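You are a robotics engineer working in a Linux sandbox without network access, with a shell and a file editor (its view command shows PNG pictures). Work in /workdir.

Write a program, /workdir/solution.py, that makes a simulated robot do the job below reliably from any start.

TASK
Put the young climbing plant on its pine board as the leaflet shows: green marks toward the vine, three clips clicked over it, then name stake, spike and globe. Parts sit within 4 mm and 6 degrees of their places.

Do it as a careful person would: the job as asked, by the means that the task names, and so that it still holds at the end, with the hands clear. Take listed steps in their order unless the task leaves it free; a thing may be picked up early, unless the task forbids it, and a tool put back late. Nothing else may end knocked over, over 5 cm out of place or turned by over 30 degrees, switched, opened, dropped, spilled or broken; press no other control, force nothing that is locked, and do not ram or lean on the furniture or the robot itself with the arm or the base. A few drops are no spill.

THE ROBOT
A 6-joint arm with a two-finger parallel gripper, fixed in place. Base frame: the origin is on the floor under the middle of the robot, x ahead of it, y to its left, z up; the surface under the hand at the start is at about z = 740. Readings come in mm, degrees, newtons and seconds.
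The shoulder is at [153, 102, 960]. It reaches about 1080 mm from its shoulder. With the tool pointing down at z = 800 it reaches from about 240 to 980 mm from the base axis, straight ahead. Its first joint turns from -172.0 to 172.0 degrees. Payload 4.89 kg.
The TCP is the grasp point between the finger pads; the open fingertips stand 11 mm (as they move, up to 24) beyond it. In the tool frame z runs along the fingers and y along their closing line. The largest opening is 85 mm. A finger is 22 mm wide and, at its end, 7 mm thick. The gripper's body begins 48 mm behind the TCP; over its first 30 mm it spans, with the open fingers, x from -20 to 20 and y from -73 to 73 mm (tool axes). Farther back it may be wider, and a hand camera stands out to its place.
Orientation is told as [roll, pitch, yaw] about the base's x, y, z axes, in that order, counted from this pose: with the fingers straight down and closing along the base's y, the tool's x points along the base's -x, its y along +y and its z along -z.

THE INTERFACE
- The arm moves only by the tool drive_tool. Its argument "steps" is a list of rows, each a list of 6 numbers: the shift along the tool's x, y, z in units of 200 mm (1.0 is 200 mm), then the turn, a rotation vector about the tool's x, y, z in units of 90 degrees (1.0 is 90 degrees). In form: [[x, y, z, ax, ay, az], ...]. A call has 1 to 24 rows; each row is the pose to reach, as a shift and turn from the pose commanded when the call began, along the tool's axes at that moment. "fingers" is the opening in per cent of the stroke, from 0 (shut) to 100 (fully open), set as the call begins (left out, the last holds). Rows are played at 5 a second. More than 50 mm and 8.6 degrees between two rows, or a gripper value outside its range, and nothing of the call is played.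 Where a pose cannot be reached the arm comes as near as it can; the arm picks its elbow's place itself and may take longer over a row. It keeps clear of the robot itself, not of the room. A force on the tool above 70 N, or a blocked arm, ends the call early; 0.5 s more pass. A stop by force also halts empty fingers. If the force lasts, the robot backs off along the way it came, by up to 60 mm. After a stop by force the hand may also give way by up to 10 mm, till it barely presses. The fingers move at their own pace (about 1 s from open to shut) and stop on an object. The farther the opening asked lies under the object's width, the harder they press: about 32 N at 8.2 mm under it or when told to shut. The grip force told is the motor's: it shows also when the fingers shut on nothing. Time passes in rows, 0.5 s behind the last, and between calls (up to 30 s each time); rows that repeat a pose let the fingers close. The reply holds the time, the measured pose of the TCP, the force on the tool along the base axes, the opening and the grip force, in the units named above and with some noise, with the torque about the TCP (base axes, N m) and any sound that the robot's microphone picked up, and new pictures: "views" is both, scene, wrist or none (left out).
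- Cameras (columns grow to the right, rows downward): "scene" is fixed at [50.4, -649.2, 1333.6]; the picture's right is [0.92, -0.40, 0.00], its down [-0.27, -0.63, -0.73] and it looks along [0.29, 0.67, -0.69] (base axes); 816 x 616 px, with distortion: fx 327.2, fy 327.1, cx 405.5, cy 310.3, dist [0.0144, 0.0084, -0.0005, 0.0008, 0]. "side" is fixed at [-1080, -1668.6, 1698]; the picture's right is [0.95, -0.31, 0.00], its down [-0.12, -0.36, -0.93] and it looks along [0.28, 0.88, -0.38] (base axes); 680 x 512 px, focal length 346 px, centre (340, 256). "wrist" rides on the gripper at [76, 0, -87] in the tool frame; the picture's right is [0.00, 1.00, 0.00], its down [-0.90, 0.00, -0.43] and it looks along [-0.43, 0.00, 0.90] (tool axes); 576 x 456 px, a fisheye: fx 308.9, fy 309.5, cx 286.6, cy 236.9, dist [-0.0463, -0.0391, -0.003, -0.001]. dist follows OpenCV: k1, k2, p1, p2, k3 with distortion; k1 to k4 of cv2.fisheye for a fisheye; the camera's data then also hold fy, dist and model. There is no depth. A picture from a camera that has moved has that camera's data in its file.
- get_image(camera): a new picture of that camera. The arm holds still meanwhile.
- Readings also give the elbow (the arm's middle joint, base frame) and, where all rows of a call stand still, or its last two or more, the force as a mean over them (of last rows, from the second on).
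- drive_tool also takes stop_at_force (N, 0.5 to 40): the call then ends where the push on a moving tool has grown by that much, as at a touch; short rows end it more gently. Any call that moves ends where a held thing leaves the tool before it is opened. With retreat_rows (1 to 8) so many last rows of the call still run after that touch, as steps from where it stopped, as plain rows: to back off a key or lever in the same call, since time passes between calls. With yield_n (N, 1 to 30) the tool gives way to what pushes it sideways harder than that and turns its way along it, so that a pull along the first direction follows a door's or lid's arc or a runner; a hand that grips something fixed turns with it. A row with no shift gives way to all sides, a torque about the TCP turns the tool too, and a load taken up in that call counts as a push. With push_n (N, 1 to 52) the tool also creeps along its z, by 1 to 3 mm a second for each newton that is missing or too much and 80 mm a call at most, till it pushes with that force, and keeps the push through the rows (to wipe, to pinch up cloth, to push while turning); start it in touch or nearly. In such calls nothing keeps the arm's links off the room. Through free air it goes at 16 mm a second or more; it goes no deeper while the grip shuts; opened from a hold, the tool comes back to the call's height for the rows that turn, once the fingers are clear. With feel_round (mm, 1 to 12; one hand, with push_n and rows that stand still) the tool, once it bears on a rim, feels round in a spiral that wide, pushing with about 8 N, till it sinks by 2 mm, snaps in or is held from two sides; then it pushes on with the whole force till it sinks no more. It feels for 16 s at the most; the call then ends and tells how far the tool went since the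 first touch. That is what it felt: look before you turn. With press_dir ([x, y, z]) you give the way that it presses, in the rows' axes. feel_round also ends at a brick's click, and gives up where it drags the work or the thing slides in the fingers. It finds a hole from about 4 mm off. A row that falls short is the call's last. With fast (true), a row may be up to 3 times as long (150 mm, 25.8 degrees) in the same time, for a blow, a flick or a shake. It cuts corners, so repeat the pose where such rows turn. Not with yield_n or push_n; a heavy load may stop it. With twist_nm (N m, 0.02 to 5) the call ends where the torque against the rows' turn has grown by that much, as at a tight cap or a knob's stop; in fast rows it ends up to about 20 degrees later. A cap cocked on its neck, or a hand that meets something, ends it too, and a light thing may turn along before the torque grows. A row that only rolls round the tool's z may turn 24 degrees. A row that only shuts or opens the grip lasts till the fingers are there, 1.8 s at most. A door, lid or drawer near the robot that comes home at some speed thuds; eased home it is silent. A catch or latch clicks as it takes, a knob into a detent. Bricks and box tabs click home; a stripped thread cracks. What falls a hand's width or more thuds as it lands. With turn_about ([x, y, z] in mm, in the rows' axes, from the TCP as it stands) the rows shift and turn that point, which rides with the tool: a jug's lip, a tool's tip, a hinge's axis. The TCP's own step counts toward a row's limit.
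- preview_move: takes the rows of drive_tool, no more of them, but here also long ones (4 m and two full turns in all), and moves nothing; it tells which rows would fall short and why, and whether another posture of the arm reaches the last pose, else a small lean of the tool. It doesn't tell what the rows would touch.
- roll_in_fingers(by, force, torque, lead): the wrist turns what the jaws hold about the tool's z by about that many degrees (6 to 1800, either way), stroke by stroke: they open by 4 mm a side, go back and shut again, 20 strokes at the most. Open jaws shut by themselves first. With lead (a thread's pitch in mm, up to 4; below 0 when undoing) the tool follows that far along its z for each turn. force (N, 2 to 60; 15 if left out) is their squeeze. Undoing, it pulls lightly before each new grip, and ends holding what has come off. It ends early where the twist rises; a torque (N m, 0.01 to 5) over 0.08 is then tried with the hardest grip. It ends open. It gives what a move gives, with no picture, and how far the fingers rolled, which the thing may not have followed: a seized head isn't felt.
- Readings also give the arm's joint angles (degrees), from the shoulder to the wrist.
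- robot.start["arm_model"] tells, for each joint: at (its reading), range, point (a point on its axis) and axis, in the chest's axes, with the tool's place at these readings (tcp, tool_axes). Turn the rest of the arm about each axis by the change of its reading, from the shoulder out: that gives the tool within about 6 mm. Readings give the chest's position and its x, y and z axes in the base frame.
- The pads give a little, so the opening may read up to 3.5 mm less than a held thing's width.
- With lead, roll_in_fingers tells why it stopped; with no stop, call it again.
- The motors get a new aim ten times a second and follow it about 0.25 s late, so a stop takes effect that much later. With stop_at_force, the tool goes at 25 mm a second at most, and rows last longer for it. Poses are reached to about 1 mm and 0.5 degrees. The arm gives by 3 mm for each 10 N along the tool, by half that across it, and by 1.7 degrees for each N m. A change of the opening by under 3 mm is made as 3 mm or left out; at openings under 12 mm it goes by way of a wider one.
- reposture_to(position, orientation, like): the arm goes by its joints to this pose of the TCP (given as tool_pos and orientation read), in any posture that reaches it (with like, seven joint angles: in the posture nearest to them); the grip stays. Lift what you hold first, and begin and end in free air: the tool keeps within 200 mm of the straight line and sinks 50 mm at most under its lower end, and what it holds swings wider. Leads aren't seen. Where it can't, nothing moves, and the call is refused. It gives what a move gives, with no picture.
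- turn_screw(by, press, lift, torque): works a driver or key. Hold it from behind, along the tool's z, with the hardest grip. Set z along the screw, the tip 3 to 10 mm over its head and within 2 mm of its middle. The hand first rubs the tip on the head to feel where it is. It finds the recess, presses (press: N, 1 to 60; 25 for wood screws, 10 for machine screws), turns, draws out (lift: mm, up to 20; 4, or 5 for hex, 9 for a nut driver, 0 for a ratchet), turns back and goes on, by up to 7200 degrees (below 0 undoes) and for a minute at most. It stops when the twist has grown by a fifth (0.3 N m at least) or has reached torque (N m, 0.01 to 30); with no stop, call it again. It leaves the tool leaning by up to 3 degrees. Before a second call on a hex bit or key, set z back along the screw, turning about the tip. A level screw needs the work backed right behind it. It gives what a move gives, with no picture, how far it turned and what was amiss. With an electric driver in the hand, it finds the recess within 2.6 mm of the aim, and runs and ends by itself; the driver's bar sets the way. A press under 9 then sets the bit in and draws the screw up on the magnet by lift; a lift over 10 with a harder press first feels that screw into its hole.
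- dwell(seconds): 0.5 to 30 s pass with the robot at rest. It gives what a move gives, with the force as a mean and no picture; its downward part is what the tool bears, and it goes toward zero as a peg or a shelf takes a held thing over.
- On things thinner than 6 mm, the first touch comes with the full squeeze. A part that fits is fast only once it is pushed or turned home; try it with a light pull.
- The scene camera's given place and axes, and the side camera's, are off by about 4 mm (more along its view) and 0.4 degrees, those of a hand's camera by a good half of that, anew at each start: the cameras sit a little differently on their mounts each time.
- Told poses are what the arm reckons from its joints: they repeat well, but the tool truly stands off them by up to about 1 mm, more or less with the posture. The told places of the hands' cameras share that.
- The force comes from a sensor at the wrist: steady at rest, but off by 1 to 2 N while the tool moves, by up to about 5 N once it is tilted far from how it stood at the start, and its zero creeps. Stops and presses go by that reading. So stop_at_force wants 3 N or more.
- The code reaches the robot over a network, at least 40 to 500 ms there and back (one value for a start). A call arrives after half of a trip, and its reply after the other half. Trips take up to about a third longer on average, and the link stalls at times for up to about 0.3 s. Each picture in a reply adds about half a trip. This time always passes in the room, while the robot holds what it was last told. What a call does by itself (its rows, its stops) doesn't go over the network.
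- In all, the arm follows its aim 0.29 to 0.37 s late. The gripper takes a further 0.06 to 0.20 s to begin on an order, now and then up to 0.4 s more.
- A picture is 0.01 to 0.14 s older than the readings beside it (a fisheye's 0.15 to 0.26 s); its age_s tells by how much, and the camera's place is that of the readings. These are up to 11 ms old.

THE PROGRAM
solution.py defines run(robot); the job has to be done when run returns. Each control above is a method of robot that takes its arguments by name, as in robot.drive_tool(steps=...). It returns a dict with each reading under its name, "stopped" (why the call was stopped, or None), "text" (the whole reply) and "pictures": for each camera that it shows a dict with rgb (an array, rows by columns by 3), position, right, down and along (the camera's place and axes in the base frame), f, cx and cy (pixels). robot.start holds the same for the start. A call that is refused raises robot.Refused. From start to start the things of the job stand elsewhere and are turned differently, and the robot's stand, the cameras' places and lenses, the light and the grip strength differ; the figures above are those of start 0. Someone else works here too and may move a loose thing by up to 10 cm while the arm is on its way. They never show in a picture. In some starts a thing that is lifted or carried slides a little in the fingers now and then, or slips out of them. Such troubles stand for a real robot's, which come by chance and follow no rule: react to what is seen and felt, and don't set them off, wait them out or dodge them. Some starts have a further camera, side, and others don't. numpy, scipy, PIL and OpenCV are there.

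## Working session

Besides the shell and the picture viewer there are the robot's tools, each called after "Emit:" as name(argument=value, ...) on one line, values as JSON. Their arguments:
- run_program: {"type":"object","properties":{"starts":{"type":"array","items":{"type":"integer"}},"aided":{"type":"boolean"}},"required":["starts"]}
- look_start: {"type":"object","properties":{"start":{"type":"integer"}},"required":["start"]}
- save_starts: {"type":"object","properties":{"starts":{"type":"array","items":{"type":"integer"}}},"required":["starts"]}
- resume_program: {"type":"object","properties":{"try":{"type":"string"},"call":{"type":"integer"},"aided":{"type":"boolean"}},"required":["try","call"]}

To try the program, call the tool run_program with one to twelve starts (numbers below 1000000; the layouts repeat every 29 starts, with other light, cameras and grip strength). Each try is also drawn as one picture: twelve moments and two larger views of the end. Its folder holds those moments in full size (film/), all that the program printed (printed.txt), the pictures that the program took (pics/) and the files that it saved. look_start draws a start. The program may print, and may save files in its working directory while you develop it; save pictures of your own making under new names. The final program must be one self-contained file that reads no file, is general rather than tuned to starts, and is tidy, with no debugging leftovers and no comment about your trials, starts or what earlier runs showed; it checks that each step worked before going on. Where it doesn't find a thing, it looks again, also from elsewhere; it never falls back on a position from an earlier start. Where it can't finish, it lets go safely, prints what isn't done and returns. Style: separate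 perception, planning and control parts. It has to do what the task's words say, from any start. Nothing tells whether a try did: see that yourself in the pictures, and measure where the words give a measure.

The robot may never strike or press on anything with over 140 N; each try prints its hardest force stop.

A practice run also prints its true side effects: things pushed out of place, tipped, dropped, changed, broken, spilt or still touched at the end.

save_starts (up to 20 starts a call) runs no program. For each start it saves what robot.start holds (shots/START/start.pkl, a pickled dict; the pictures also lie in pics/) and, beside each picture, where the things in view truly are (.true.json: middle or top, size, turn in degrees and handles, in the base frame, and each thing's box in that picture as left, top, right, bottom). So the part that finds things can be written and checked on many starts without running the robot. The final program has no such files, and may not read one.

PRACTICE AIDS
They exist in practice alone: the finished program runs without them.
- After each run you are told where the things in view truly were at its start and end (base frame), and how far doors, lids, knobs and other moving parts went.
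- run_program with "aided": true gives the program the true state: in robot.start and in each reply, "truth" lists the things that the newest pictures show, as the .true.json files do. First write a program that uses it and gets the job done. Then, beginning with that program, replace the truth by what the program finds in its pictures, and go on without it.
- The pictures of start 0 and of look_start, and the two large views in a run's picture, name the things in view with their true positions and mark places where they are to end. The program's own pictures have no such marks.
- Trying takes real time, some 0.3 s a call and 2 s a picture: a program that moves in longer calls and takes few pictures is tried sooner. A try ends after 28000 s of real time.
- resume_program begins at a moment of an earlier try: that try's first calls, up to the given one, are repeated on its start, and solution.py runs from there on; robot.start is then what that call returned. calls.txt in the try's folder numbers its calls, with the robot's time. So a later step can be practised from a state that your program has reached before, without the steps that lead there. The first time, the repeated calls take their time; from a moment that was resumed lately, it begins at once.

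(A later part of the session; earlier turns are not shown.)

Emit:
run_program(starts=[136,137,138,139,140,141,142,143,144,145,146,158], aided=true)

```text
start 136: the program ran to its end; ended at 785 s after 364 calls; force stops 0; side effects: none; picture: runs/085_start136/film.png
truly, at the start (base frame, mm): filled nursery pot middle [767.0, -95.0, 811.0], turned -45.0 degrees; notched pine board middle [509.0, -57.0, 767.0], turned 45.0 degrees; young climbing plant middle [586.0, 76.0, 918.0], turned -45.0 degrees; white name stake middle [918.0, -440.0, 797.0], turned -45.0 degrees; clay watering spike middle [663.0, -238.0, 788.0], turned -90.0 degrees; blue watering globe middle [985.0, -275.0, 797.0], turned -91.0 degrees; green vine clip middle [814.0, -246.0, 756.0], turned -68.0 degrees; green vine clip middle [830.0, -182.0, 756.0], turned -64.0 degrees; green vine clip middle [810.0, -378.0, 756.0], turned 106.0 degrees
truly, at the end (base frame, mm): filled nursery pot middle [768.0, -96.0, 811.0], turned -3.0 degrees; notched pine board middle [769.0, -66.0, 979.0], turned -2.0 degrees; young climbing plant middle [768.0, -104.0, 980.0], turned -2.0 degrees; white name stake middle [719.0, -127.0, 868.0], turned -3.0 degrees; clay watering spike middle [814.0, -125.0, 843.0], turned 25.0 degrees; blue watering globe middle [814.0, -124.0, 892.0], turned -25.0 degrees; green vine clip middle [769.0, -79.0, 994.0], turned -2.0 degrees; green vine clip middle [769.0, -79.0, 924.0], turned -2.0 degrees; green vine clip middle [769.0, -79.0, 1064.0], turned -2.0 degrees
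<insert<seat F [1.8 5.5 3.3] w 47.7 g 21.6 p [809.4, -135.3, 918.4] stopped in row 8: the force on the tool changed by as much as was aske
[361 777s]  move grip<release<insert F [1.5 5.6 2.6] w 56.4 g 0.1 p [809.4, -135.3, 918.4] 
[363 779s] track pot ok 0.94/55 e[-0.3  0.7 -0.8] y1.8 t0/0 sits<seat
[363 779s] track spike ok 0.97/39 e[ 0.5  0.2 -2.3] y0.0 t0/0 sits<seat
[363 779s] track globe ok 0.88/115 e[ 1.3  0.8 -1.6] y0.0 t2/0 sits<seat
[363 779s] SITS globe True [0.9 2. ]
[364 784s]  move rise<stand_clear F [-0.5 -0.1  0.2] w 56.4 g 0.2 p [603.5, -143.0, 1260.4] 
[364 784s] END cpu 101

start 137: the program ran to its end; ended at 765 s after 411 calls; force stops 0; side effects: none; picture: runs/085_start137/film.png
truly, at the start (base frame, mm): filled nursery pot middle [828.0, -85.0, 811.0], turned -45.0 degrees; notched pine board middle [570.0, -45.0, 767.0], turned 45.0 degrees; young climbing plant middle [647.0, 88.0, 918.0], turned -45.0 degrees; white name stake middle [977.0, -430.0, 797.0], turned -45.0 degrees; clay watering spike middle [919.0, -228.0, 788.0], turned 32.0 degrees; blue watering globe middle [1004.0, -341.0, 797.0], turned 119.0 degrees; green vine clip middle [956.0, -123.0, 756.0], turned -144.0 degrees; green vine clip middle [932.0, -457.0, 756.0], turned -17.0 degrees; green vine clip middle [845.0, -243.0, 756.0], turned 144.0 degrees
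truly, at the end (base frame, mm): filled nursery pot middle [829.0, -85.0, 811.0], turned -11.0 degrees; notched pine board middle [834.0, -56.0, 979.0], turned -11.0 degrees; young climbing plant middle [827.0, -93.0, 980.0], turned -11.0 degrees; white name stake middle [776.0, -109.0, 868.0], turned -12.0 degrees; clay watering spike middle [870.0, -121.0, 843.0], turned 70.0 degrees; blue watering globe middle [870.0, -121.0, 892.0], turned -153.0 degrees; green vine clip middle [832.0, -69.0, 924.0], turned -11.0 degrees; green vine clip middle [832.0, -69.0, 1064.0], turned -11.0 degrees; green vine clip middle [832.0, -69.0, 994.0], turned -11.0 degrees
truly, parts that move: mailer right front ear turns from 90 (shut) to 0 (open) degrees: -0 at the start, -0 to -0 on the way, -0 at the end; mailer right inner wall turns from 90 (shut) to 0 (open) degrees: 0 at the start, 0 to 0 on the way, 0 at the end; mailer right outer wall turns from 90 (shut) to 0 (open) degrees: -0 at the start, -0 to -0 on the way, -0 at the end; mailer front wall turns from 90 (shut) to 0 (open) degrees: 0 at the start, 0 to 0 on the way, 0 at the end; mailer left front ear turns from 90 (shut) to 0 (open) degrees: -0 at the start, -0 to -0 on the way, -0 at the end; mailer left inner wall turns from 90 (shut) to 0 (open) degrees: 0 at the start, 0 to 0 on the way, 0 at the end; mailer left outer wall turns from 90 (shut) to 0 (open) degrees: -0 at the start, -0 to -0 on the way, -0 at the end
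nsert<seat F [ 3.8 -0.6  0.1] w 47.6 g 12.3 p [863.7, -130.7, 946.6] 
[407 756s]  move line<insert<seat F [ 3.9 -0.5  1.4] w 47.6 g 12.6 p [864.4, -130.5, 923.0] stopped in row 8: the force on the tool changed by as much as was aske
[408 758s]  move grip<release<insert F [ 3.7 -0.7  0.7] w 56.8 g 0.0 p [864.4, -130.5, 923.0] 
[410 760s] track pot ok 0.93/57 e[-0.2  0.7  1.4] y0.8 t0/0 sits<seat
[410 760s] track spike ok 0.95/43 e[ 0.1  0.1 -0.2] y0.0 t0/0 sits<seat
[410 760s] track globe ok 0.81/116 e[1.6 2.  0.2] y0.0 t3/0 sits<seat
[410 760s] SITS globe True [0.5 2.6]
[411 765s] END cpu 88

start 138: the program ran to its end; ended at 825 s after 390 calls; force stops 0; side effects: none; picture: runs/085_start138/film.png
truly, at the start (base frame, mm): filled nursery pot middle [600.0, -106.0, 811.0], turned 32.0 degrees; notched pine board middle [420.0, 142.0, 767.0], turned 1.0 degrees; young climbing plant middle [568.0, 184.0, 918.0], turned -89.0 degrees; white name stake middle [448.0, -418.0, 797.0], turned -89.0 degrees; clay watering spike middle [562.0, -284.0, 788.0], turned -175.0 degrees; blue watering globe middle [605.0, -417.0, 797.0], turned -125.0 degrees; green vine clip middle [666.0, -308.0, 756.0], turned -126.0 degrees; green vine clip middle [414.0, -161.0, 756.0], turned 98.0 degrees; green vine clip middle [478.0, -377.0, 756.0], turned -64.0 degrees; staking kit board middle [534.0, -66.0, 761.0], turned -89.0 degrees
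truly, at the end (base frame, mm): filled nursery pot middle [630.0, -102.0, 811.0], turned -12.0 degrees; notched pine board middle [635.0, -73.0, 979.0], turned -9.0 degrees; young climbing plant middle [628.0, -111.0, 980.0], turned -16.0 degrees; white name stake middle [578.0, -126.0, 868.0], turned -11.0 degrees; clay watering spike middle [671.0, -139.0, 843.0], turned -48.0 degrees; blue watering globe middle [672.0, -138.0, 892.0], turned -22.0 degrees; green vine clip middle [633.0, -86.0, 994.0], turned -9.0 degrees; green vine clip middle [633.0, -86.0, 924.0], turned -9.0 degrees; green vine clip middle [633.0, -86.0, 1064.0], turned -9.0 degrees
e<insert<seat F [-4.2 -0.1  2.6] w 47.5 g 10.6 p [665.7, -151.1, 921.5] stopped in row 9: the force on the tool changed by as much as was aske
[387 817s]  move grip<release<insert F [-4.3 -0.3  2.9] w 56.9 g 0.0 p [665.7, -151.0, 921.6] 
[389 819s] track pot ok 0.95/46 e[2.5 0.  1.4] y0.6 t0/0 sits<seat
[389 819s] track spike ok 1.0/33 e[ 2.3 -0.2  0.4] y0.0 t0/0 sits<seat
[389 819s] track globe ok 0.91/114 e[2.5 0.6 1. ] y0.0 t2/0 sits<seat
[389 819s] SITS globe True [1.3 2.4]
[390 824s]  move rise<stand_clear F [ 0.1 -0.6 -0.5] w 56.9 g 0.1 p [591.9, -184.9, 1260.1] 
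[390 824s] END cpu 105

start 139: the program ran to its end; ended at 659 s after 328 calls; force stops 0; side effects: none; picture: runs/085_start139/film.png
truly, at the start (base frame, mm): filled nursery pot middle [732.0, 11.0, 811.0], turned -45.0 degrees; notched pine board middle [474.0, 49.0, 767.0], turned 45.0 degrees; young climbing plant middle [550.0, 182.0, 918.0], turned -45.0 degrees; white name stake middle [882.0, -334.0, 797.0], turned -45.0 degrees; clay watering spike middle [804.0, -83.0, 788.0], turned -58.0 degrees; blue watering globe middle [1016.0, -268.0, 797.0], turned -52.0 degrees; green vine clip middle [831.0, -234.0, 756.0], turned -68.0 degrees; green vine clip middle [630.0, -123.0, 756.0], turned -66.0 degrees; green vine clip middle [801.0, -316.0, 756.0], turned -116.0 degrees
truly, at the end (base frame, mm): filled nursery pot middle [732.0, 13.0, 811.0], turned 9.0 degrees; notched pine board middle [728.0, 42.0, 979.0], turned 9.0 degrees; young climbing plant middle [734.0, 5.0, 980.0], turned 9.0 degrees; white name stake middle [691.0, -27.0, 868.0], turned 9.0 degrees; clay watering spike middle [783.0, -7.0, 843.0], turned -59.0 degrees; blue watering globe middle [783.0, -6.0, 892.0], turned 43.0 degrees; green vine clip middle [730.0, 30.0, 994.0], turned 9.0 degrees; green vine clip middle [730.0, 30.0, 924.0], turned 9.0 degrees; green vine clip middle [730.0, 30.0, 1064.0], turned 9.0 degrees
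truly, parts that move: mailer left front ear turns from 90 (shut) to 0 (open) degrees: -0 at the start, -0 to -0 on the way, -0 at the end; mailer front wall turns from 90 (shut) to 0 (open) degrees: 0 at the start, 0 to 0 on the way, 0 at the end; mailer right front ear turns from 90 (shut) to 0 (open) degrees: -0 at the start, -0 to -0 on the way, -0 at the end
nsert<seat F [ 1.2  2.3 -0.5] w 47.5 g 18.4 p [780.5, -16.8, 920.9] stopped in row 8: the force on the tool changed by as much as was aske
[325 650s]  move grip<release<insert F [ 1.   2.1 -1.8] w 56.4 g 0.0 p [780.5, -16.7, 920.9] 
[327 653s] track pot ok 0.93/55 e[-0.1  1.9  0.4] y1.3 t0/0 sits<seat
[327 653s] track spike ok 0.94/33 e[ 0.1  2.2 -1.3] y0.0 t0/0 sits<seat
[327 653s] track globe ok 0.88/112 e[ 0.4  4.  -0.6] y0.0 t3/0 sits<seat
[327 653s] SITS globe True [0.9 3. ]
[328 659s]  move rise<stand_clear F [ 0.  -0.1 -0.4] w 56.4 g 0.0 p [617.2, -56.8, 1260.1] 
[328 659s] END cpu 94

start 140: the program ran to its end; ended at 891 s after 439 calls; force stops 0; side effects: none; picture: runs/085_start140/film.png
truly, at the start (base frame, mm): filled nursery pot middle [714.0, -43.0, 811.0], turned 140.0 degrees; notched pine board middle [433.0, -6.0, 767.0], turned 47.0 degrees; young climbing plant middle [506.0, 129.0, 918.0], turned -43.0 degrees; white name stake middle [852.0, -378.0, 797.0], turned -43.0 degrees; clay watering spike middle [782.0, -402.0, 788.0], turned -88.0 degrees; blue watering globe middle [862.0, -225.0, 797.0], turned -31.0 degrees; green vine clip middle [803.0, -141.0, 756.0], turned 19.0 degrees; green vine clip middle [876.0, -433.0, 756.0], turned 174.0 degrees; green vine clip middle [648.0, -268.0, 756.0], turned -67.0 degrees
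truly, at the end (base frame, mm): filled nursery pot middle [709.0, -39.0, 811.0], turned 26.0 degrees; notched pine board middle [695.0, -13.0, 979.0], turned 27.0 degrees; young climbing plant middle [711.0, -46.0, 980.0], turned 26.0 degrees; white name stake middle [682.0, -89.0, 868.0], turned 26.0 degrees; clay watering spike middle [763.0, -43.0, 843.0], turned 57.0 degrees; blue watering globe middle [763.0, -43.0, 892.0], turned 66.0 degrees; green vine clip middle [701.0, -24.0, 924.0], turned 27.0 degrees; green vine clip middle [701.0, -24.0, 1064.0], turned 27.0 degrees; green vine clip middle [701.0, -24.0, 994.0], turned 27.0 degrees
truly, parts that move: mailer right front ear turns from 90 (shut) to 0 (open) degrees: -0 at the start, -0 to -0 on the way, -0 at the end; mailer front wall turns from 90 (shut) to 0 (open) degrees: 0 at the start, 0 to 0 on the way, 0 at the end; mailer left front ear turns from 90 (shut) to 0 (open) degrees: -0 at the start, -0 to -0 on the way, -0 at the end
nsert<seat F [-0.9 -1.3 -1.8] w 47.5 g 11.5 p [764.6, -55.4, 942.7] 
[434 879s]  move line<insert<seat F [ 0.2 -1.2 -0.8] w 47.5 g 10.7 p [765.1, -55.3, 919.7] stopped in row 9: the force on the tool changed by as much as was aske
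[435 880s]  move grip<release<insert F [-0.3 -1.2 -1.4] w 56.8 g 0.1 p [765.1, -55.3, 919.7] 
[437 882s] track pot ok 0.95/57 e[-1.2  0.8 -0.2] y1.5 t0/0 sits<seat
[437 882s] track spike ok 0.98/40 e[-0.1  1.2 -1.9] y0.0 t0/0 sits<seat
[437 882s] track globe ok 0.8/118 e[-0.3  3.7 -1. ] y0.0 t3/0 sits<seat
[437 882s] SITS globe True [1.  2.6]
[439 891s] END cpu 126

start 141: the program ran to its end; ended at 787 s after 368 calls; force stops 0; side effects: none; picture: runs/085_start141/film.png
truly, at the start (base frame, mm): filled nursery pot middle [746.0, -59.0, 811.0], turned -17.0 degrees; notched pine board middle [459.0, 8.0, 767.0], turned 44.0 degrees; young climbing plant middle [538.0, 139.0, 918.0], turned -46.0 degrees; white name stake middle [859.0, -384.0, 797.0], turned -46.0 degrees; clay watering spike middle [595.0, -185.0, 788.0], turned 149.0 degrees; blue watering globe middle [971.0, -240.0, 797.0], turned -70.0 degrees; green vine clip middle [638.0, -230.0, 756.0], turned 37.0 degrees; green vine clip middle [864.0, -453.0, 756.0], turned -126.0 degrees; green vine clip middle [930.0, -177.0, 756.0], turned 92.0 degrees; staking kit board middle [683.0, -67.0, 761.0], turned -46.0 degrees
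truly, at the end (base frame, mm): filled nursery pot middle [749.0, -61.0, 811.0], turned -3.0 degrees; notched pine board middle [750.0, -31.0, 979.0], turned -2.0 degrees; young climbing plant middle [748.0, -69.0, 980.0], turned -2.0 degrees; white name stake middle [700.0, -92.0, 868.0], turned -3.0 degrees; clay watering spike middle [795.0, -91.0, 843.0], turned -78.0 degrees; blue watering globe middle [796.0, -91.0, 892.0], turned -2.0 degrees; green vine clip middle [750.0, -44.0, 994.0], turned -2.0 degrees; green vine clip middle [750.0, -44.0, 1064.0], turned -2.0 degrees; green vine clip middle [750.0, -44.0, 924.0], turned -2.0 degrees
truly, parts that move: mailer right inner wall turns from 90 (shut) to 0 (open) degrees: 0 at the start, 0 to 0 on the way, 0 at the end; mailer right front ear turns from 90 (shut) to 0 (open) degrees: -0 at the start, -0 to -0 on the way, -0 at the end; mailer right outer wall turns from 90 (shut) to 0 (open) degrees: -0 at the start, -0 to -0 on the way, -0 at the end; mailer front wall turns from 90 (shut) to 0 (open) degrees: 0 at the start, 0 to 0 on the way, 0 at the end; mailer left front ear turns from 90 (shut) to 0 (open) degrees: -0 at the start, -0 to -0 on the way, -0 at the end; mailer left outer wall turns from 90 (shut) to 0 (open) degrees: -0 at the start, -0 to -0 on the way, -0 at the end
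nsert<seat F [ 2.5  1.5 -2. ] w 47.6 g 20.5 p [790.6, -101.4, 945.6] 
[364 776s]  move line<insert<seat F [3.1 1.1 0.1] w 47.6 g 21.0 p [791.1, -101.3, 921.7] stopped in row 8: the force on the tool changed by as much as was aske
[365 778s]  move grip<release<insert F [ 2.9  0.9 -0.8] w 56.4 g 0.2 p [791.1, -101.2, 921.7] 
[367 780s] track pot ok 0.92/53 e[-0.9  1.   0.5] y1.7 t0/0 sits<seat
[367 780s] track spike ok 0.94/36 e[ 0.2  1.  -1. ] y0.0 t0/0 sits<seat
[367 780s] track globe ok 0.76/116 e[ 0.8  2.5 -0.5] y0.0 t2/0 sits<seat
[367 780s] SITS globe True [1.3 2.1]
[368 787s] END cpu 91

start 142: the program ran to its end; ended at 769 s after 372 calls; force stops 0; side effects: none; picture: runs/085_start142/film.png
truly, at the start (base frame, mm): filled nursery pot middle [583.0, -202.0, 811.0], turned 138.0 degrees; notched pine board middle [415.0, 42.0, 767.0], turned 2.0 degrees; young climbing plant middle [561.0, 87.0, 918.0], turned -88.0 degrees; white name stake middle [452.0, -517.0, 797.0], turned -88.0 degrees; clay watering spike middle [572.0, -396.0, 788.0], turned 4.0 degrees; blue watering globe middle [527.0, -568.0, 797.0], turned 133.0 degrees; green vine clip middle [446.0, -422.0, 756.0], turned -81.0 degrees; green vine clip middle [490.0, -368.0, 756.0], turned 27.0 degrees; green vine clip middle [407.0, -547.0, 756.0], turned -168.0 degrees; staking kit board middle [532.0, -164.0, 761.0], turned -88.0 degrees
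truly, at the end (base frame, mm): filled nursery pot middle [615.0, -207.0, 811.0], turned -24.0 degrees; notched pine board middle [627.0, -179.0, 979.0], turned -24.0 degrees; young climbing plant middle [611.0, -214.0, 980.0], turned -21.0 degrees; white name stake middle [559.0, -218.0, 868.0], turned 157.0 degrees; clay watering spike middle [647.0, -251.0, 843.0], turned 115.0 degrees; blue watering globe middle [647.0, -250.0, 892.0], turned -120.0 degrees; green vine clip middle [621.0, -191.0, 924.0], turned -24.0 degrees; green vine clip middle [621.0, -191.0, 994.0], turned -24.0 degrees; green vine clip middle [621.0, -191.0, 1064.0], turned -24.0 degrees
truly, parts that move: mailer left front ear turns from 90 (shut) to 0 (open) degrees: -0 at the start, -0 to -0 on the way, -0 at the end; mailer front wall turns from 90 (shut) to 0 (open) degrees: 0 at the start, 0 to 0 on the way, 0 at the end; mailer left inner wall turns from 90 (shut) to 0 (open) degrees: 0 at the start, 0 to 0 on the way, 0 at the end; mailer left outer wall turns from 90 (shut) to 0 (open) degrees: -0 at the start, -0 to -0 on the way, -0 at the end; mailer right front ear turns from 90 (shut) to 0 (open) degrees: -0 at the start, -0 to -0 on the way, -0 at the end; mailer right inner wall turns from 90 (shut) to 0 (open) degrees: 0 at the start, 0 to 0 on the way, 0 at the end; mailer right outer wall turns from 90 (shut) to 0 (open) degrees: -0 at the start, -0 to -0 on the way, -0 at the end
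t<seat F [-0.2  0.2 -2.1] w 47.6 g 10.1 p [639.9, -258.6, 945.3] 
[368 761s]  move line<insert<seat F [-0.2  0.8 -0.8] w 47.6 g 10.7 p [640.0, -258.4, 921.1] stopped in row 9: the force on the tool changed by as much as was aske
[369 762s]  move grip<release<insert F [-0.2  0.8 -1. ] w 56.8 g 0.1 p [640.0, -258.4, 921.1] 
[371 765s] track pot ok 0.93/54 e[ 1.2  1.9 -0.2] y0.8 t0/0 sits<seat
[371 765s] track spike ok 0.89/38 e[ 1.1  0.8 -1.3] y0.0 t0/0 sits<seat
[371 765s] track globe ok 0.74/116 e[ 2.4  1.8 -0.6] y0.0 t3/0 sits<seat
[371 765s] SITS globe True [0.8 2.5]
[372 769s] END cpu 125

start 143: the program ran to its end; ended at 668 s after 343 calls; force stops 0; side effects: none; picture: runs/085_start143/film.png
truly, at the start (base frame, mm): filled nursery pot middle [760.0, 1.0, 811.0], turned -127.0 degrees; notched pine board middle [496.0, 23.0, 767.0], turned 45.0 degrees; young climbing plant middle [572.0, 157.0, 918.0], turned -45.0 degrees; white name stake middle [907.0, -358.0, 797.0], turned -45.0 degrees; clay watering spike middle [908.0, -110.0, 788.0], turned -72.0 degrees; blue watering globe middle [897.0, -227.0, 797.0], turned 168.0 degrees; green vine clip middle [793.0, -256.0, 756.0], turned -103.0 degrees; green vine clip middle [601.0, -155.0, 755.0], turned -72.0 degrees; green vine clip middle [794.0, -156.0, 756.0], turned -48.0 degrees; staking kit board middle [723.0, -46.0, 761.0], turned -45.0 degrees
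truly, at the end (base frame, mm): filled nursery pot middle [760.0, 3.0, 811.0], turned 4.0 degrees; notched pine board middle [757.0, 32.0, 979.0], turned 4.0 degrees; young climbing plant middle [759.0, -6.0, 980.0], turned 4.0 degrees; white name stake middle [715.0, -34.0, 868.0], turned 4.0 degrees; clay watering spike middle [809.0, -21.0, 843.0], turned -14.0 degrees; blue watering globe middle [809.0, -20.0, 892.0], turned -88.0 degrees; green vine clip middle [758.0, 20.0, 994.0], turned 4.0 degrees; green vine clip middle [758.0, 20.0, 1064.0], turned 4.0 degrees; green vine clip middle [758.0, 20.0, 924.0], turned 4.0 degrees
truly, parts that move: mailer front wall turns from 90 (shut) to 0 (open) degrees: 0 at the start, 0 to 0 on the way, 0 at the end; mailer right front ear turns from 90 (shut) to 0 (open) degrees: -0 at the start, -0 to -0 on the way, -0 at the end; mailer left front ear turns from 90 (shut) to 0 (open) degrees: -0 at the start, -0 to -0 on the way, -0 at the end; mailer left inner wall turns from 90 (shut) to 0 (open) degrees: 0 at the start, 0 to 0 on the way, 0 at the end; mailer left outer wall turns from 90 (shut) to 0 (open) degrees: -0 at the start, -0 to -0 on the way, -0 at the end; mailer right inner wall turns from 90 (shut) to 0 (open) degrees: 0 at the start, 0 to 0 on the way, 0 at the end; mailer right outer wall turns from 90 (shut) to 0 (open) degrees: -0 at the start, -0 to -0 on the way, -0 at the end
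e line<insert<seat F [2.8 0.1 0.7] w 47.6 g 15.4 p [804.9, -31.8, 920.8] stopped in row 9: the force on the tool changed by as much as was aske
[340 660s]  move grip<release<insert F [2.6 0.5 0.5] w 56.3 g 0.0 p [804.9, -31.8, 920.8] 
[342 662s] track pot ok 0.9/51 e[-1.3  0.7  1. ] y1.0 t0/0 sits<seat
[342 662s] track spike ok 1.0/35 e[-0.8  0.3 -1.1] y0.0 t0/0 sits<seat
[342 662s] track globe ok 0.87/115 e[ 0.3  2.5 -0.6] y0.0 t4/0 sits<seat
[342 662s] SITS globe True [0.7 3.7]
[343 668s]  move rise<stand_clear F [-0.4  0.2  1.1] w 56.3 g 0.1 p [616.2, -67.1, 1260.3] 
[343 668s] END cpu 90

start 144: the program ran to its end; ended at 795 s after 379 calls; force stops 0; side effects: none; picture: runs/085_start144/film.png
truly, at the start (base frame, mm): filled nursery pot middle [595.0, 246.0, 811.0], turned 28.0 degrees; notched pine board middle [332.0, 262.0, 767.0], turned 45.0 degrees; young climbing plant middle [409.0, 395.0, 918.0], turned -45.0 degrees; white name stake middle [741.0, -122.0, 797.0], turned -45.0 degrees; clay watering spike middle [671.0, -4.0, 788.0], turned 36.0 degrees; blue watering globe middle [862.0, -11.0, 797.0], turned 81.0 degrees; green vine clip middle [794.0, -136.0, 756.0], turned -164.0 degrees; green vine clip middle [752.0, 120.0, 756.0], turned -105.0 degrees; green vine clip middle [624.0, 79.0, 756.0], turned 57.0 degrees
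truly, at the end (base frame, mm): filled nursery pot middle [591.0, 248.0, 811.0], turned 25.0 degrees; notched pine board middle [578.0, 276.0, 979.0], turned 25.0 degrees; young climbing plant middle [595.0, 241.0, 980.0], turned 25.0 degrees; white name stake middle [562.0, 199.0, 868.0], turned 25.0 degrees; clay watering spike middle [646.0, 243.0, 843.0], turned 163.0 degrees; blue watering globe middle [647.0, 244.0, 892.0], turned -171.0 degrees; green vine clip middle [584.0, 264.0, 1064.0], turned 25.0 degrees; green vine clip middle [584.0, 264.0, 994.0], turned 25.0 degrees; green vine clip middle [584.0, 264.0, 924.0], turned 25.0 degrees
ne<insert<seat F [-0.6 -3.9 -0.2] w 47.7 g 10.1 p [646.9, 231.5, 944.9] 
[375 786s]  move line<insert<seat F [-1.4 -3.2  1.5] w 47.7 g 9.6 p [647.3, 231.8, 920.7] stopped in row 9: the force on the tool changed by as much as was aske
[376 788s]  move grip<release<insert F [-1.6 -3.4  1.4] w 56.7 g 0.0 p [647.3, 231.8, 920.7] 
[378 790s] track pot ok 0.91/53 e[0.6 2.  0.6] y-0.1 t0/0 sits<seat
[378 790s] track spike ok 1.0/39 e[ 0.7  0.4 -0.7] y0.0 t1/0 sits<seat
[378 790s] track globe ok 0.91/117 e[ 0.1  2.3 -0.7] y0.0 t3/0 sits<seat
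[378 790s] SITS globe True [0.5 3.2]
[379 795s] END cpu 99

start 145: the program ran to its end; ended at 728 s after 377 calls; force stops 0; side effects: none; picture: runs/085_start145/film.png
truly, at the start (base frame, mm): filled nursery pot middle [581.0, -280.0, 811.0], turned -91.0 degrees; notched pine board middle [431.0, -66.0, 767.0], turned -1.0 degrees; young climbing plant middle [580.0, -30.0, 918.0], turned -91.0 degrees; white name stake middle [435.0, -627.0, 797.0], turned -91.0 degrees; clay watering spike middle [668.0, -480.0, 788.0], turned 149.0 degrees; blue watering globe middle [529.0, -553.0, 797.0], turned -31.0 degrees; green vine clip middle [478.0, -397.0, 756.0], turned -158.0 degrees; green vine clip middle [482.0, -483.0, 756.0], turned -44.0 degrees; green vine clip middle [366.0, -449.0, 754.0], turned -92.0 degrees; staking kit board middle [536.0, -279.0, 761.0], turned -91.0 degrees
truly, at the end (base frame, mm): filled nursery pot middle [583.0, -281.0, 811.0], turned -31.0 degrees; notched pine board middle [598.0, -256.0, 979.0], turned -31.0 degrees; young climbing plant middle [579.0, -288.0, 980.0], turned -31.0 degrees; white name stake middle [526.0, -285.0, 868.0], turned -31.0 degrees; clay watering spike middle [608.0, -330.0, 843.0], turned -139.0 degrees; blue watering globe middle [609.0, -330.0, 892.0], turned 68.0 degrees; green vine clip middle [591.0, -267.0, 924.0], turned -31.0 degrees; green vine clip middle [591.0, -267.0, 994.0], turned -31.0 degrees; green vine clip middle [591.0, -267.0, 1064.0], turned -31.0 degrees
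truly, parts that move: mailer right front ear turns from 90 (shut) to 0 (open) degrees: -0 at the start, -0 to -0 on the way, -0 at the end; mailer front wall turns from 90 (shut) to 0 (open) degrees: 0 at the start, 0 to 0 on the way, 0 at the end; mailer left front ear turns from 90 (shut) to 0 (open) degrees: -0 at the start, -0 to -0 on the way, -0 at the end
sert<seat F [-2.   3.9  0.4] w 47.6 g 11.4 p [600.4, -336.1, 921.8] stopped in row 9: the force on the tool changed by as much as was aske
[374 721s]  move grip<release<insert F [-2.1  3.8  0.1] w 56.8 g 0.1 p [600.4, -336.1, 921.8] 
[376 723s] track pot ok 0.84/57 e[0.7 1.2 0.1] y0.3 t0/0 sits<seat
[376 723s] track spike ok 0.91/44 e[ 1.2  0.8 -1.4] y0.0 t1/0 sits<seat
[376 723s] track globe ok 0.83/116 e[ 2.3  2.7 -0.8] y0.0 t3/0 sits<seat
[376 723s] SITS globe True [0.8 3. ]
[377 728s]  move rise<stand_clear F [ 0.   0.6 -0.6] w 56.8 g 0.1 p [516.4, -344.1, 1260.4] 
[377 728s] END cpu 105

start 146: the program ran to its end; ended at 738 s after 351 calls; force stops 0; side effects: none; picture: runs/085_start146/film.png
truly, at the start (base frame, mm): filled nursery pot middle [784.0, 34.0, 811.0], turned 38.0 degrees; notched pine board middle [480.0, 125.0, 767.0], turned 44.0 degrees; young climbing plant middle [559.0, 256.0, 918.0], turned -46.0 degrees; white name stake middle [883.0, -265.0, 797.0], turned -46.0 degrees; clay watering spike middle [833.0, -85.0, 788.0], turned -22.0 degrees; blue watering globe middle [978.0, -77.0, 797.0], turned -19.0 degrees; green vine clip middle [619.0, -83.0, 756.0], turned -108.0 degrees; green vine clip middle [889.0, -312.0, 756.0], turned 103.0 degrees; green vine clip middle [879.0, -123.0, 756.0], turned -48.0 degrees; staking kit board middle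 [705.0, 50.0, 761.0], turned -46.0 degrees
truly, at the end (base frame, mm): filled nursery pot middle [783.0, 37.0, 811.0], turned 11.0 degrees; notched pine board middle [778.0, 66.0, 979.0], turned 11.0 degrees; young climbing plant middle [784.0, 30.0, 980.0], turned 13.0 degrees; white name stake middle [743.0, -5.0, 868.0], turned 12.0 degrees; clay watering spike middle [835.0, 19.0, 843.0], turned 7.0 degrees; blue watering globe middle [835.0, 20.0, 892.0], turned 48.0 degrees; green vine clip middle [780.0, 53.0, 994.0], turned 11.0 degrees; green vine clip middle [780.0, 53.0, 924.0], turned 11.0 degrees; green vine clip middle [780.0, 53.0, 1064.0], turned 11.0 degrees
e<insert<seat F [ 1.8 -3.  -2.1] w 47.6 g 12.9 p [832.3, 8.8, 920.0] stopped in row 8: the force on the tool changed by as much as was aske
[348 730s]  move grip<release<insert F [ 1.5 -2.9 -2.9] w 56.4 g 0.0 p [832.2, 8.8, 920.0] 
[350 732s] track pot ok 0.98/55 e[-0.9  1.2 -0.9] y1.3 t0/0 sits<seat
[350 732s] track spike ok 0.95/37 e[-0.6  1.3 -2.3] y0.0 t0/0 sits<seat
[350 732s] track globe ok 0.81/118 e[-0.1  3.2 -1.5] y0.0 t3/0 sits<seat
[350 732s] SITS globe True [1.1 2.9]
[351 738s]  move rise<stand_clear F [-0.4  0.3  0.2] w 56.7 g 0.1 p [619.4, -35.2, 1260.1] 
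[351 738s] END cpu 103

start 158: the program ran to its end; ended at 805 s after 386 calls; force stops 0; side effects: none; picture: runs/085_start158/film.png
truly, at the start (base frame, mm): filled nursery pot middle [807.0, -131.0, 811.0], turned 140.0 degrees; notched pine board middle [510.0, -57.0, 767.0], turned 44.0 degrees; young climbing plant middle [587.0, 76.0, 918.0], turned -46.0 degrees; white name stake middle [914.0, -444.0, 797.0], turned -46.0 degrees; clay watering spike middle [875.0, -405.0, 788.0], turned -24.0 degrees; blue watering globe middle [1058.0, -270.0, 797.0], turned 97.0 degrees; green vine clip middle [766.0, 4.0, 756.0], turned 77.0 degrees; green vine clip middle [852.0, -302.0, 756.0], turned 123.0 degrees; green vine clip middle [790.0, -305.0, 756.0], turned -72.0 degrees; staking kit board middle [735.0, -130.0, 761.0], turned -46.0 degrees
truly, at the end (base frame, mm): filled nursery pot middle [806.0, -129.0, 811.0], turned -10.0 degrees; notched pine board middle [811.0, -100.0, 979.0], turned -10.0 degrees; young climbing plant middle [805.0, -138.0, 980.0], turned -10.0 degrees; white name stake middle [755.0, -155.0, 868.0], turned -10.0 degrees; clay watering spike middle [849.0, -164.0, 843.0], turned 59.0 degrees; blue watering globe middle [850.0, -164.0, 892.0], turned 142.0 degrees; green vine clip middle [809.0, -113.0, 924.0], turned -10.0 degrees; green vine clip middle [809.0, -113.0, 1064.0], turned -10.0 degrees; green vine clip middle [809.0, -113.0, 994.0], turned -10.0 degrees
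truly, parts that move: mailer front wall turns from 90 (shut) to 0 (open) degrees: 0 at the start, 0 to 0 on the way, 0 at the end; mailer left front ear turns from 90 (shut) to 0 (open) degrees: -0 at the start, -0 to -0 on the way, -0 at the end; mailer left outer wall turns from 90 (shut) to 0 (open) degrees: -0 at the start, -0 to -0 on the way, -0 at the end; mailer left inner wall turns from 90 (shut) to 0 (open) degrees: 0 at the start, 0 to 0 on the way, 0 at the end; mailer right front ear turns from 90 (shut) to 0 (open) degrees: -0 at the start, -0 to -0 on the way, -0 at the end; mailer right inner wall turns from 90 (shut) to 0 (open) degrees: 0 at the start, 0 to 0 on the way, 0 at the end; mailer right outer wall turns from 90 (shut) to 0 (open) degrees: -0 at the start, -0 to -0 on the way, -0 at the end
ert<seat F [-0.3 -0.7 -0.7] w 47.7 g 14.3 p [843.1, -174.0, 944.3] 
[382 795s]  move line<insert<seat F [-0.7 -1.5  0.8] w 47.7 g 13.8 p [843.4, -173.9, 920.8] stopped in row 9: the force on the tool changed by as much as was aske
[383 797s]  move grip<release<insert F [-0.5 -1.3  0.4] w 56.3 g 0.0 p [843.3, -173.9, 920.8] 
[385 799s] track pot ok 0.96/56 e[ 0.8  0.7 -0.1] y1.2 t0/0 sits<seat
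[385 799s] track spike ok 0.98/42 e[ 0.  -0.1 -1.3] y0.0 t0/0 sits<seat
[385 799s] track globe ok 0.8/119 e[ 0.5  1.6 -0.8] y0.0 t2/0 sits<seat
[385 799s] SITS globe True [0.8 2.4]
[386 804s] END cpu 91
```

```bash
cd /workdir; for s in 136 137 138 139 140 141 142 143 144 145 146 158; do echo "== $s"; grep -v '^\[' runs/085_start$s/printed.txt | head -10; grep -E 'SITS (board|plant|stake)' runs/085_start$s/printed.txt | tr '\n' ';'; echo; done
```

```text
== 136
                                                                                                                                                                                                                                                                                                                                                                                                                                                                                                                                                                                                                                                                                                                                                                                                                                                                                                                                                                                                                                                                                                                                                                                                                                                                                                                                                                                                                                                                                                                                                                                                                                                                                                                                                                                                                                                                                                                                                                            
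[91 234s] SITS board True [1.  0.3];[118 287s] SITS plant True [0.1 1.5];[303 668s] SITS stake True [1.  3.9];
== 137
                                                                                                                                                                                                                                                                                                                                                                                                                                                                                                                                                                                                                                                                                                                                                                                                                                                                                                                                                                                                                                                                                                                                                                                                                                                                                                                                                                                                                                                                                                                                                                                                                                                                                                                                                                                                                                                                                                                                                                            
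[99 220s] SITS board True [0.7 0.6];[125 264s] SITS plant True [2.1 0.4];[351 668s] SITS stake True [1.1 3.3];
== 138
                                                                                                                                                                                                                                                                                                                                                                                                                                                                                                                                                                                                                                                                                                                                                                                                                                                                                                                                                                                                                                                                                                                                                                                                                                                                                                                                                                                                                                                                                                                                                                                                                                                                                                                                                                                                                                                                                                                                                                            
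[107 234s] SITS board True [1.  0.6];[134 290s] SITS plant True [1.8 3.1];[330 709s] SITS stake True [2.8 5. ];
== 139
                                                                                                                                                                                                                                                                                                                                                                                                                                                                                                                                                                                                                                                                                                                                                                                                                                                                                                                                                                                                                                                                                                                                                                                                                                                                                                                                                                                                                                                                                                                                                                                                                                                                                                                                                                                                                                                                                                                                                                            
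[55 143s] SITS board True [0.9 0.4];[80 190s] SITS plant True [1.  2.8];[270 561s] SITS stake True [1.3 3.6];
== 140
board: it slipped out of the fingers
                                                                                                                                                                                                                                                                                                                                                                                                                                                                                                                                                                                                                                                                                                                                                                                                                                                                                                                                                                                                                                                                                                                                                                                                                                                                                                                                                                                                                                                                                                                                                                                                                                                                                                                                                                                                                                                                                                                                                                            
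[154 338s] SITS board True [1.3 0.3];[180 384s] SITS plant True [1.8 1.2];[376 781s] SITS stake True [1.7 3. ];
== 141
                                                                                                                                                                                                                                                                                                                                                                                                                                                                                                                                                                                                                                                                                                                                                                                                                                                                                                                                                                                                                                                                                                                                                                                                                                                                                                                                                                                                                                                                                                                                                                                                                                                                                                                                                                                                                                                                                                                                                                            
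[96 226s] SITS board True [1.3 0.2];[118 273s] SITS plant True [1.4 0.8];[307 670s] SITS stake True [1.6 3.3];
== 142
                                                                                                                                                                                                                                                                                                                                                                                                                                                                                                                                                                                                                                                                                                                                                                                                                                                                                                                                                                                                                                                                                                                                                                                                                                                                                                                                                                                                                                                                                                                                                                                                                                                                                                                                                                                                                                                                                                                                                                            
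[66 165s] SITS board True [0.2 0.6];[93 217s] SITS plant True [1.  2.3];[314 672s] SITS stake True [1.  3.5];
== 143
                                                                                                                                                                                                                                                                                                                                                                                                                                                                                                                                                                                                                                                                                                                                                                                                                                                                                                                                                                                                                                                                                                                                                                                                                                                                                                                                                                                                                                                                                                                                                                                                                                                                                                                                                                                                                                                                                                                                                                            
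[82 183s] SITS board True [0.8 0.5];[108 229s] SITS plant True [1.9 1.1];[282 564s] SITS stake True [1.4 3.4];
== 144
                                                                                                                                                                                                                                                                                                                                                                                                                                                                                                                                                                                                                                                                                                                                                                                                                                                                                                                                                                                                                                                                                                                                                                                                                                                                                                                                                                                                                                                                                                                                                                                                                                                                                                                                                                                                                                                                                                                                                                            
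[99 218s] SITS board True [1.1 0.3];[126 270s] SITS plant True [1.8 0.8];[319 682s] SITS stake True [1.6 4.8];
== 145
                                                                                                                                                                                                                                                                                                                                                                                                                                                                                                                                                                                                                                                                                                                                                                                                                                                                                                                                                                                                                                                                                                                                                                                                                                                                                                                                                                                                                                                                                                                                                                                                                                                                                                                                                                                                                                                                                                                                                                            
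[91 192s] SITS board True [0.6 0.4];[118 244s] SITS plant True [1.5 2. ];[317 630s] SITS stake True [1.3 3.2];
== 146
                                                                                                                                                                                                                                                                                                                                                                                                                                                                                                                                                                                                                                                                                                                                                                                                                                                                                                                                                                                                                                                                                                                                                                                                                                                                                                                                                                                                                                                                                                                                                                                                                                                                                                                                                                                                                                                                                                                                                                            
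[54 142s] SITS board True [0.9 0.2];[89 211s] SITS plant True [1.1 1.4];[292 636s] SITS stake True [2. 3.];
== 158
                                                                                                                                                                                                                                                                                                                                                                                                                                                                                                                                                                                                                                                                                                                                                                                                                                                                                                                                                                                                                                                                                                                                                                                                                                                                                                                                                                                                                                                                                                                                                                                                                                                                                                                                                                                                                                                                                                                                                                            
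[98 234s] SITS board True [1.2 0.3];[124 282s] SITS plant True [1.6 0.7];[326 700s] SITS stake True [0.9 3.9];
```

```bash
cd /workdir && cat dev/log.py; grep -nE 'board|plant' runs/085_start138/printed.txt | grep -vE ' move ' | cut -c1-170 | head -90
```

```text
# ---------------------------------------------------------------- development logging
import pickle, sys, time, base64, traceback
np.set_printoptions(precision=1, suppress=True, linewidth=200)
class D: calls=0; truth=None; meta={}; job=None; t=0; fmax=0
KEY={'pot':('nursery',(0,0,62.5)),'board':('pine',(0,0,200)),'plant':('climbing',(8,0,169)),'stake':('name',(0,0,44)),'spike':('spike',(0,0,39)),'globe':('globe',(0,0,48)),'clip':('clip',(0,0,0))}
def err(name,pose):
    k,c=KEY[kind_of(name)]; c=pose(c); T=[t for t in D.truth or [] if k in t['name']]
    if not T: return f'at{c.round(0)}'
    t=min(T,key=lambda t:np.linalg.norm(c-t['centre'])); e=c-t['centre']; kind=kind_of(name)
    yaw=wrap(pose.yaw-90-t['yaw']); tl=pose.tilt
    if kind=='board' and pose.tilt>45: yaw=wrap(bearing(pose.R[:,2])-90-t['yaw'])
    if kind in('board','clip'): tl=90-tl
    return f'e{e} y{(yaw+90)%180-90 if kind not in ROUND else 0:.1f} t{tl:.0f}/{t["tilt"]}'
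def where(n=4,skip=2):
    f=sys._getframe(skip); out=[]
    while f:
        if f.f_code.co_name not in('w','<genexpr>','attempt','work','run','_run','play','picture','look','<module>') and 'solution' in f.f_code.co_filename: out.append(f.f_code.co_name)
        f=f.f_back
    return '<'.join(out[:n])
def L(*a): print(f'[{D.calls} {D.t:.0f}s]',*a,flush=True)
class Spy:
    def __init__(s,r): s.r=r; s.start=r.start; s.Refused=r.Refused
    def __getattr__(s,name):
        def w(**k):
            r=getattr(s.r,name)(**k); D.calls+=1; D.t=r.get('time_s',D.t)
            if name=='get_image' and k['camera']=='scene': L('SCENE',[(t['centre'],t['tilt']) for t in r.get('truth') or [] if 'climb' in t['name']])
            elif name=='get_image':
                D.truth=r.get('truth'); j=D.job; rep={**j.arm.reply,**r}
                D.meta[D.calls]=dict(tool_pos=rep['tool_pos'],orientation=rep['orientation'],grip=rep['grip_width'],truth=D.truth,where=where(),state=state(j))
                pickle.dump(D.meta,open('meta.pkl','wb'))
            else:
                heard=[l[:260] for l in r['text'].splitlines() if l.startswith(('heard','out of reach'))]; heard+=[r['joint angles']] if any('out of' in h for h in heard) and 'joint angles' in r else []; F=np.array(r['force'])
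                if r['stopped'] or heard or 'stop_at_force' in k or ('fingers' in k and len(k.get('steps',()))==4) or np.linalg.norm(F-D.f0)>3.5:
                    L(' move',where(3),'F',F,'w',r['grip_width'],'g',r['grasp_force'],'p',r['tool_pos'],(r['stopped'] or '')[:70 if 'as much as' in (r['stopped'] or '') else 400],*heard)
                D.f0=F
            return r
        return w
D.f0=np.zeros(3)
def pk(P): return None if P is None else (P.p,P.R)
def up(x): return None if x is None else Pose(*x)
def state(j):
    s=j.scene; return dict(mat=pk(s.mat),leaflet=pk(s.leaflet),poses={k:pk(v) for k,v in s.poses.items()},potted=list(s.potted),held=s.held,hold=pk(s.hold),mount=pk(j.lens.mount),cast=j.lens.cast,done=list(j.done),hub=j.planner.kin.hub,aim=pk(j.arm.aim),hw=j.arm.empty_under,tab=(s.by_tab,pk(s.level_hold)),calls=D.calls)
def spy(cls,name,report):
    old=getattr(cls,name)
    def w(s,*a,**k):
        r=old(s,*a,**k); report(s,r,*a,**k); return r
    setattr(cls,name,w)
_fit=fit_shape
def fit_shape(*a,**k):
    r=_fit(*a,**k); D.best=max(getattr(D,'best',(0,0)),(round(r.shares[-1],2),int(r.counts[-1]))); return r
def last():
    b=getattr(D,'best',0); D.best=(0,0); return f'{b[0]}/{b[1]}' if b else ''
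spy(Scene,'track',lambda s,r,name,*a,**k:L('track',name,'ok' if r else 'NO',last(),err(name,s.poses[name]),where(2,3)))
spy(Scene,'find',lambda s,r,name,*a,**k:L('find',name,'ok' if r else 'NO',last(),err(name,s.poses[name]) if r else '',where(2,3)))
spy(Scene,'find_fallen',lambda s,r,name,*a,**k:L('FALLEN',name,'ok' if r else 'NO',last(),f'{s.shares[name]:.2f} '+err(name,s.poses[name])+f' up{s.poses[name].R[2].round(2).tolist()}' if r else '',where(2,3)))
def _weighed(s,r,v):
    d=D.hold.inverse()@s.hold; L('weigh',s.held,last(),err(s.held,v.tool@s.hold),'d',np.r_[d.p,vec_of(d.R)],where(2,3))
spy(Scene,'weigh',_weighed)
spy(Scene,'lifted',lambda s,r,n,h,t:setattr(D,'hold',h))
spy(Job,'sits',lambda s,r,name,*a:L('SITS',name,r,np.array(misfit(name,s.scene.poses)) if name in s.scene.poses else ''))
spy(Job,'find_bench',lambda s,r:L('mount',s.lens.mount.p,vec_of(s.lens.mount.R).round(2).tolist(),'leaflet',s.scene.leaflet and s.scene.mat.local(s.scene.leaflet.p),'mat',s.scene.mat.p,round(s.scene.mat.yaw,1)))
_pick=Handler.pick
def pick(s,name,views,options):
    st,g,r=options[0]; G=GRASPS[kind_of(name)]; L('PICK',name,G.index(g) if g in G else f's{SHIFTING_GRASPS[kind_of(name)].index(g)}' if g in SHIFTING_GRASPS.get(kind_of(name),[]) else f'sr{last_resort_grasps(kind_of(name)).index(g)}',f'tilt {st.tilt:.0f} room {r:.0f}'); r=_pick(s,name,views,options); r or L('PICK FAILED'); return r
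Handler.pick=pick
_attempt=Job.attempt
def attempt(s,label,*a):
    if label in s.done or ORDER and label not in ['look','pot']+ORDER: return
    D.meta['step '+label]=state(s); L('=====',label,f'cpu {time.process_time():.0f}')
    try: _attempt(s,label,*a)
    except Trouble:
        if not GOON or label in ('look','pot','board'): raise
        L('STEP FAILED',label); s.stand_clear()
Job.attempt=attempt
_init=Job.__init__
def init(s,robot):
    st=STATE and pickle.loads(base64.b64decode(STATE))
    if st: robot.start={**robot.start,'chest position':st['hub'],'arm_model':{'point':[np.zeros(3)]},'pictures':{'wrist':dict(position=Z,right=X,down=Y,along=Z)}}
    _init(s,robot); D.job=s
    if st:
        c=s.scene; c.mat=up(st['mat']); c.leaflet=up(st.get('leaflet')); c.poses={k:up(v) for k,v in st['poses'].items()}; c.potted=st['potted']; c.shares={k:1.0 for k in PARTS}; c.held=st['held']; c.hold=D.hold=up(st['hold']); c.by_tab,c.level_hold=st.get('tab',(0,None))[0],up(st.get('tab',(0,None))[1])
        s.lens.mount=up(st['mount']); s.lens.cast=st['cast']; s.done=st['done']; s.arm.aim=up(st['aim']); s.arm.empty_under=st['hw']; D.calls=st['calls']
Job.__init__=init
_run=run
def run(robot):
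    try: _run(Spy(robot))
    except Exception: traceback.print_exc(file=sys.stdout)
    pickle.dump(D.meta,open('meta.pkl','wb')); L('END',f'cpu {time.process_time():.0f}'); print(' '*1900)
STATE=None; GOON=False; ORDER=None; DROPS={}
_play=Arm.play
_lma=leaves_move_along
def leaves_move_along(*a):
    r=_lma(*a); L('HANGS',r); return r
def play(s,poses,step=49.0,**k):
    k['step']=step
    j=D.job; name=j.scene.held; caller=sys._getframe(1).f_code.co_name; above=sys._getframe(2).f_code.co_name
    spec=DROPS.get(name) and DROPS[name][0]
    if spec=='r': spec=DROPS[name][0]=float(np.random.default_rng(int(abs(s.robot.start['tool_pos'][0])*10)+PARTS.index(name)).choice([0,0,.2,.4,.6,.8,1]))
    if spec is not None and spec!=[] and s.empty_under is not None and (spec==0 and (caller,above)==('line','pick') or spec>0 and (caller,above)==('travel','seat')):
        DROPS[name].pop(0); n=len(poses) if spec==0 else max(1,round(spec*len(poses))); _play(s,poses[:n],**k); L('FORCED DROP',name,s.aim.p)
        e,s.empty_under=s.empty_under,None; _play(s,[s.aim]*3,fingers=min(100,(s.opening+16)/.85)); s.empty_under=None; raise Dropped('forced')
    return _play(s,poses,**k)
Arm.play=play

4:[11 19s] find board ok 0.8/240 e[ 0.5  1.8 -1. ] y-0.1 t0/0 find_bench
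5:[11 19s] find plant ok 0.84/167 e[-0.1  1.   0. ] y-1.1 t0/0 find_bench
57:[81 182s] ===== board cpu 45
58:[83 187s] track board ok 0.95/241 e[ 0.4  0.3 -1.1] y-0.1 t0/0 look_closely<locate
59:[83 187s] PICK board 0 tilt 0 room 30
62:[86 194s] track board ok 0.9/165 e[-0.2 -0.9  0.5] y-0.2 t0/0 pick<pick
65:[93 205s] weigh board 0.96/123 e[-0.5 -0.8 -1.4] y-0.0 t0/1 d [ 0.8  0.2 -0.7 -0.   0.3 -0.5] pick<pick
67:[95 213s] weigh board 0.87/122 e[ 0.3 -0.8  0.6] y1.2 t90/90 d [ 0.8  0.2 -0.7 -0.   0.3 -0.5] insert<seat
69:[99 218s] weigh board 0.89/122 e[ 0.6 -0.5  0.3] y1.2 t89/89 d [ 0.8  0.2 -0.7 -0.   0.3 -0.5] insert<seat
75:[107 234s] track board ok 0.85/121 e[ 0.4 -0.6  0.3] y0.0 t89/90 sits<seat
76:[107 234s] SITS board True [1.  0.6]
77:[107 234s] ===== plant cpu 50
78:[109 240s] track plant ok 0.77/126 e[ 1.5  0.6 -0.1] y-0.2 t0/0 look_closely<locate
79:[109 240s] PICK plant 0 tilt 0 room 34
81:[112 246s] track plant ok 0.72/101 e[ 0.5 -0.  -0. ] y-0.6 t0/0 pick<pick
84:[119 258s] weigh plant 0.71/85 e[ 0.5 -0.1  0.8] y-0.4 t1/0 d [ 0.7  0.2  0.5  0.3 -0.6  0.2] pick<pick
85:[122 270s] weigh plant 0.64/79 e[ 4.3 -3.6  1.2] y4.4 t3/5 d [-0.6 -2.6 -0.5 -2.4 -0.3 -0.7] insert<seat
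88:[126 276s] weigh plant 0.44/86 e[ 3.8 -3.2  1. ] y4.2 t0/2 d [-0.6 -2.6 -0.5 -2.4 -0.3 -0.7] insert<seat
94:[134 290s] track plant ok 0.6/89 e[ 1.7 -1.4  1.4] y1.2 t0/0 sits<seat
95:[134 290s] SITS plant True [1.8 3.1]
110:[149 323s] track board ok 0.97/33 e[ 0.7 -0.7  0.5] y0.5 t89/90 sight_seat<insert
113:[153 327s] track board ok 0.87/31 e[1.7 0.6 0.9] y0.4 t90/90 sight_seat<insert
124:[165 345s] track board ok 0.88/32 e[1.7 0.6 0.9] y-0.4 t89/89 sight_seat<is_home
127:[168 350s] track board ok 0.85/76 e[1.9 1.1 1. ] y-0.4 t89/89 sits<seat
132:[171 363s] track board ok 0.92/84 e[ 3.2 -2.2 -0.9] y-0.6 t89/89 sight_seat<click
152:[196 428s] track board ok 0.82/61 e[1.3 0.4 0.3] y0.8 t89/90 sight_seat<insert
155:[200 432s] track board ok 0.85/47 e[1.5 0.5 0.2] y0.7 t90/90 sight_seat<insert
166:[212 450s] track board ok 0.82/52 e[1.4 0.1 0.6] y0.7 t89/89 sight_seat<is_home
169:[215 454s] track board ok 0.8/80 e[ 1.7 -0.2  0.3] y0.6 t89/89 sits<seat
174:[218 470s] track board ok 0.91/119 e[ 2.7 -1.6  0.6] y0.5 t89/89 sight_seat<click
204:[264 576s] track board ok 0.79/88 e[2.4 0.1 0.3] y0.9 t90/90 sight_seat<insert
207:[268 580s] track board ok 0.74/81 e[2.4 0.3 0.1] y0.7 t90/90 sight_seat<insert
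218:[280 598s] track board ok 0.73/81 e[1.2 0.9 0.2] y0.9 t89/89 sight_seat<is_home
221:[283 602s] track board ok 0.73/110 e[ 1.9  0.7 -0. ] y0.7 t90/90 sits<seat
226:[286 615s] track board ok 0.86/137 e[ 0.9 -0.7 -0.8] y-0.1 t90/90 sight_seat<click
```

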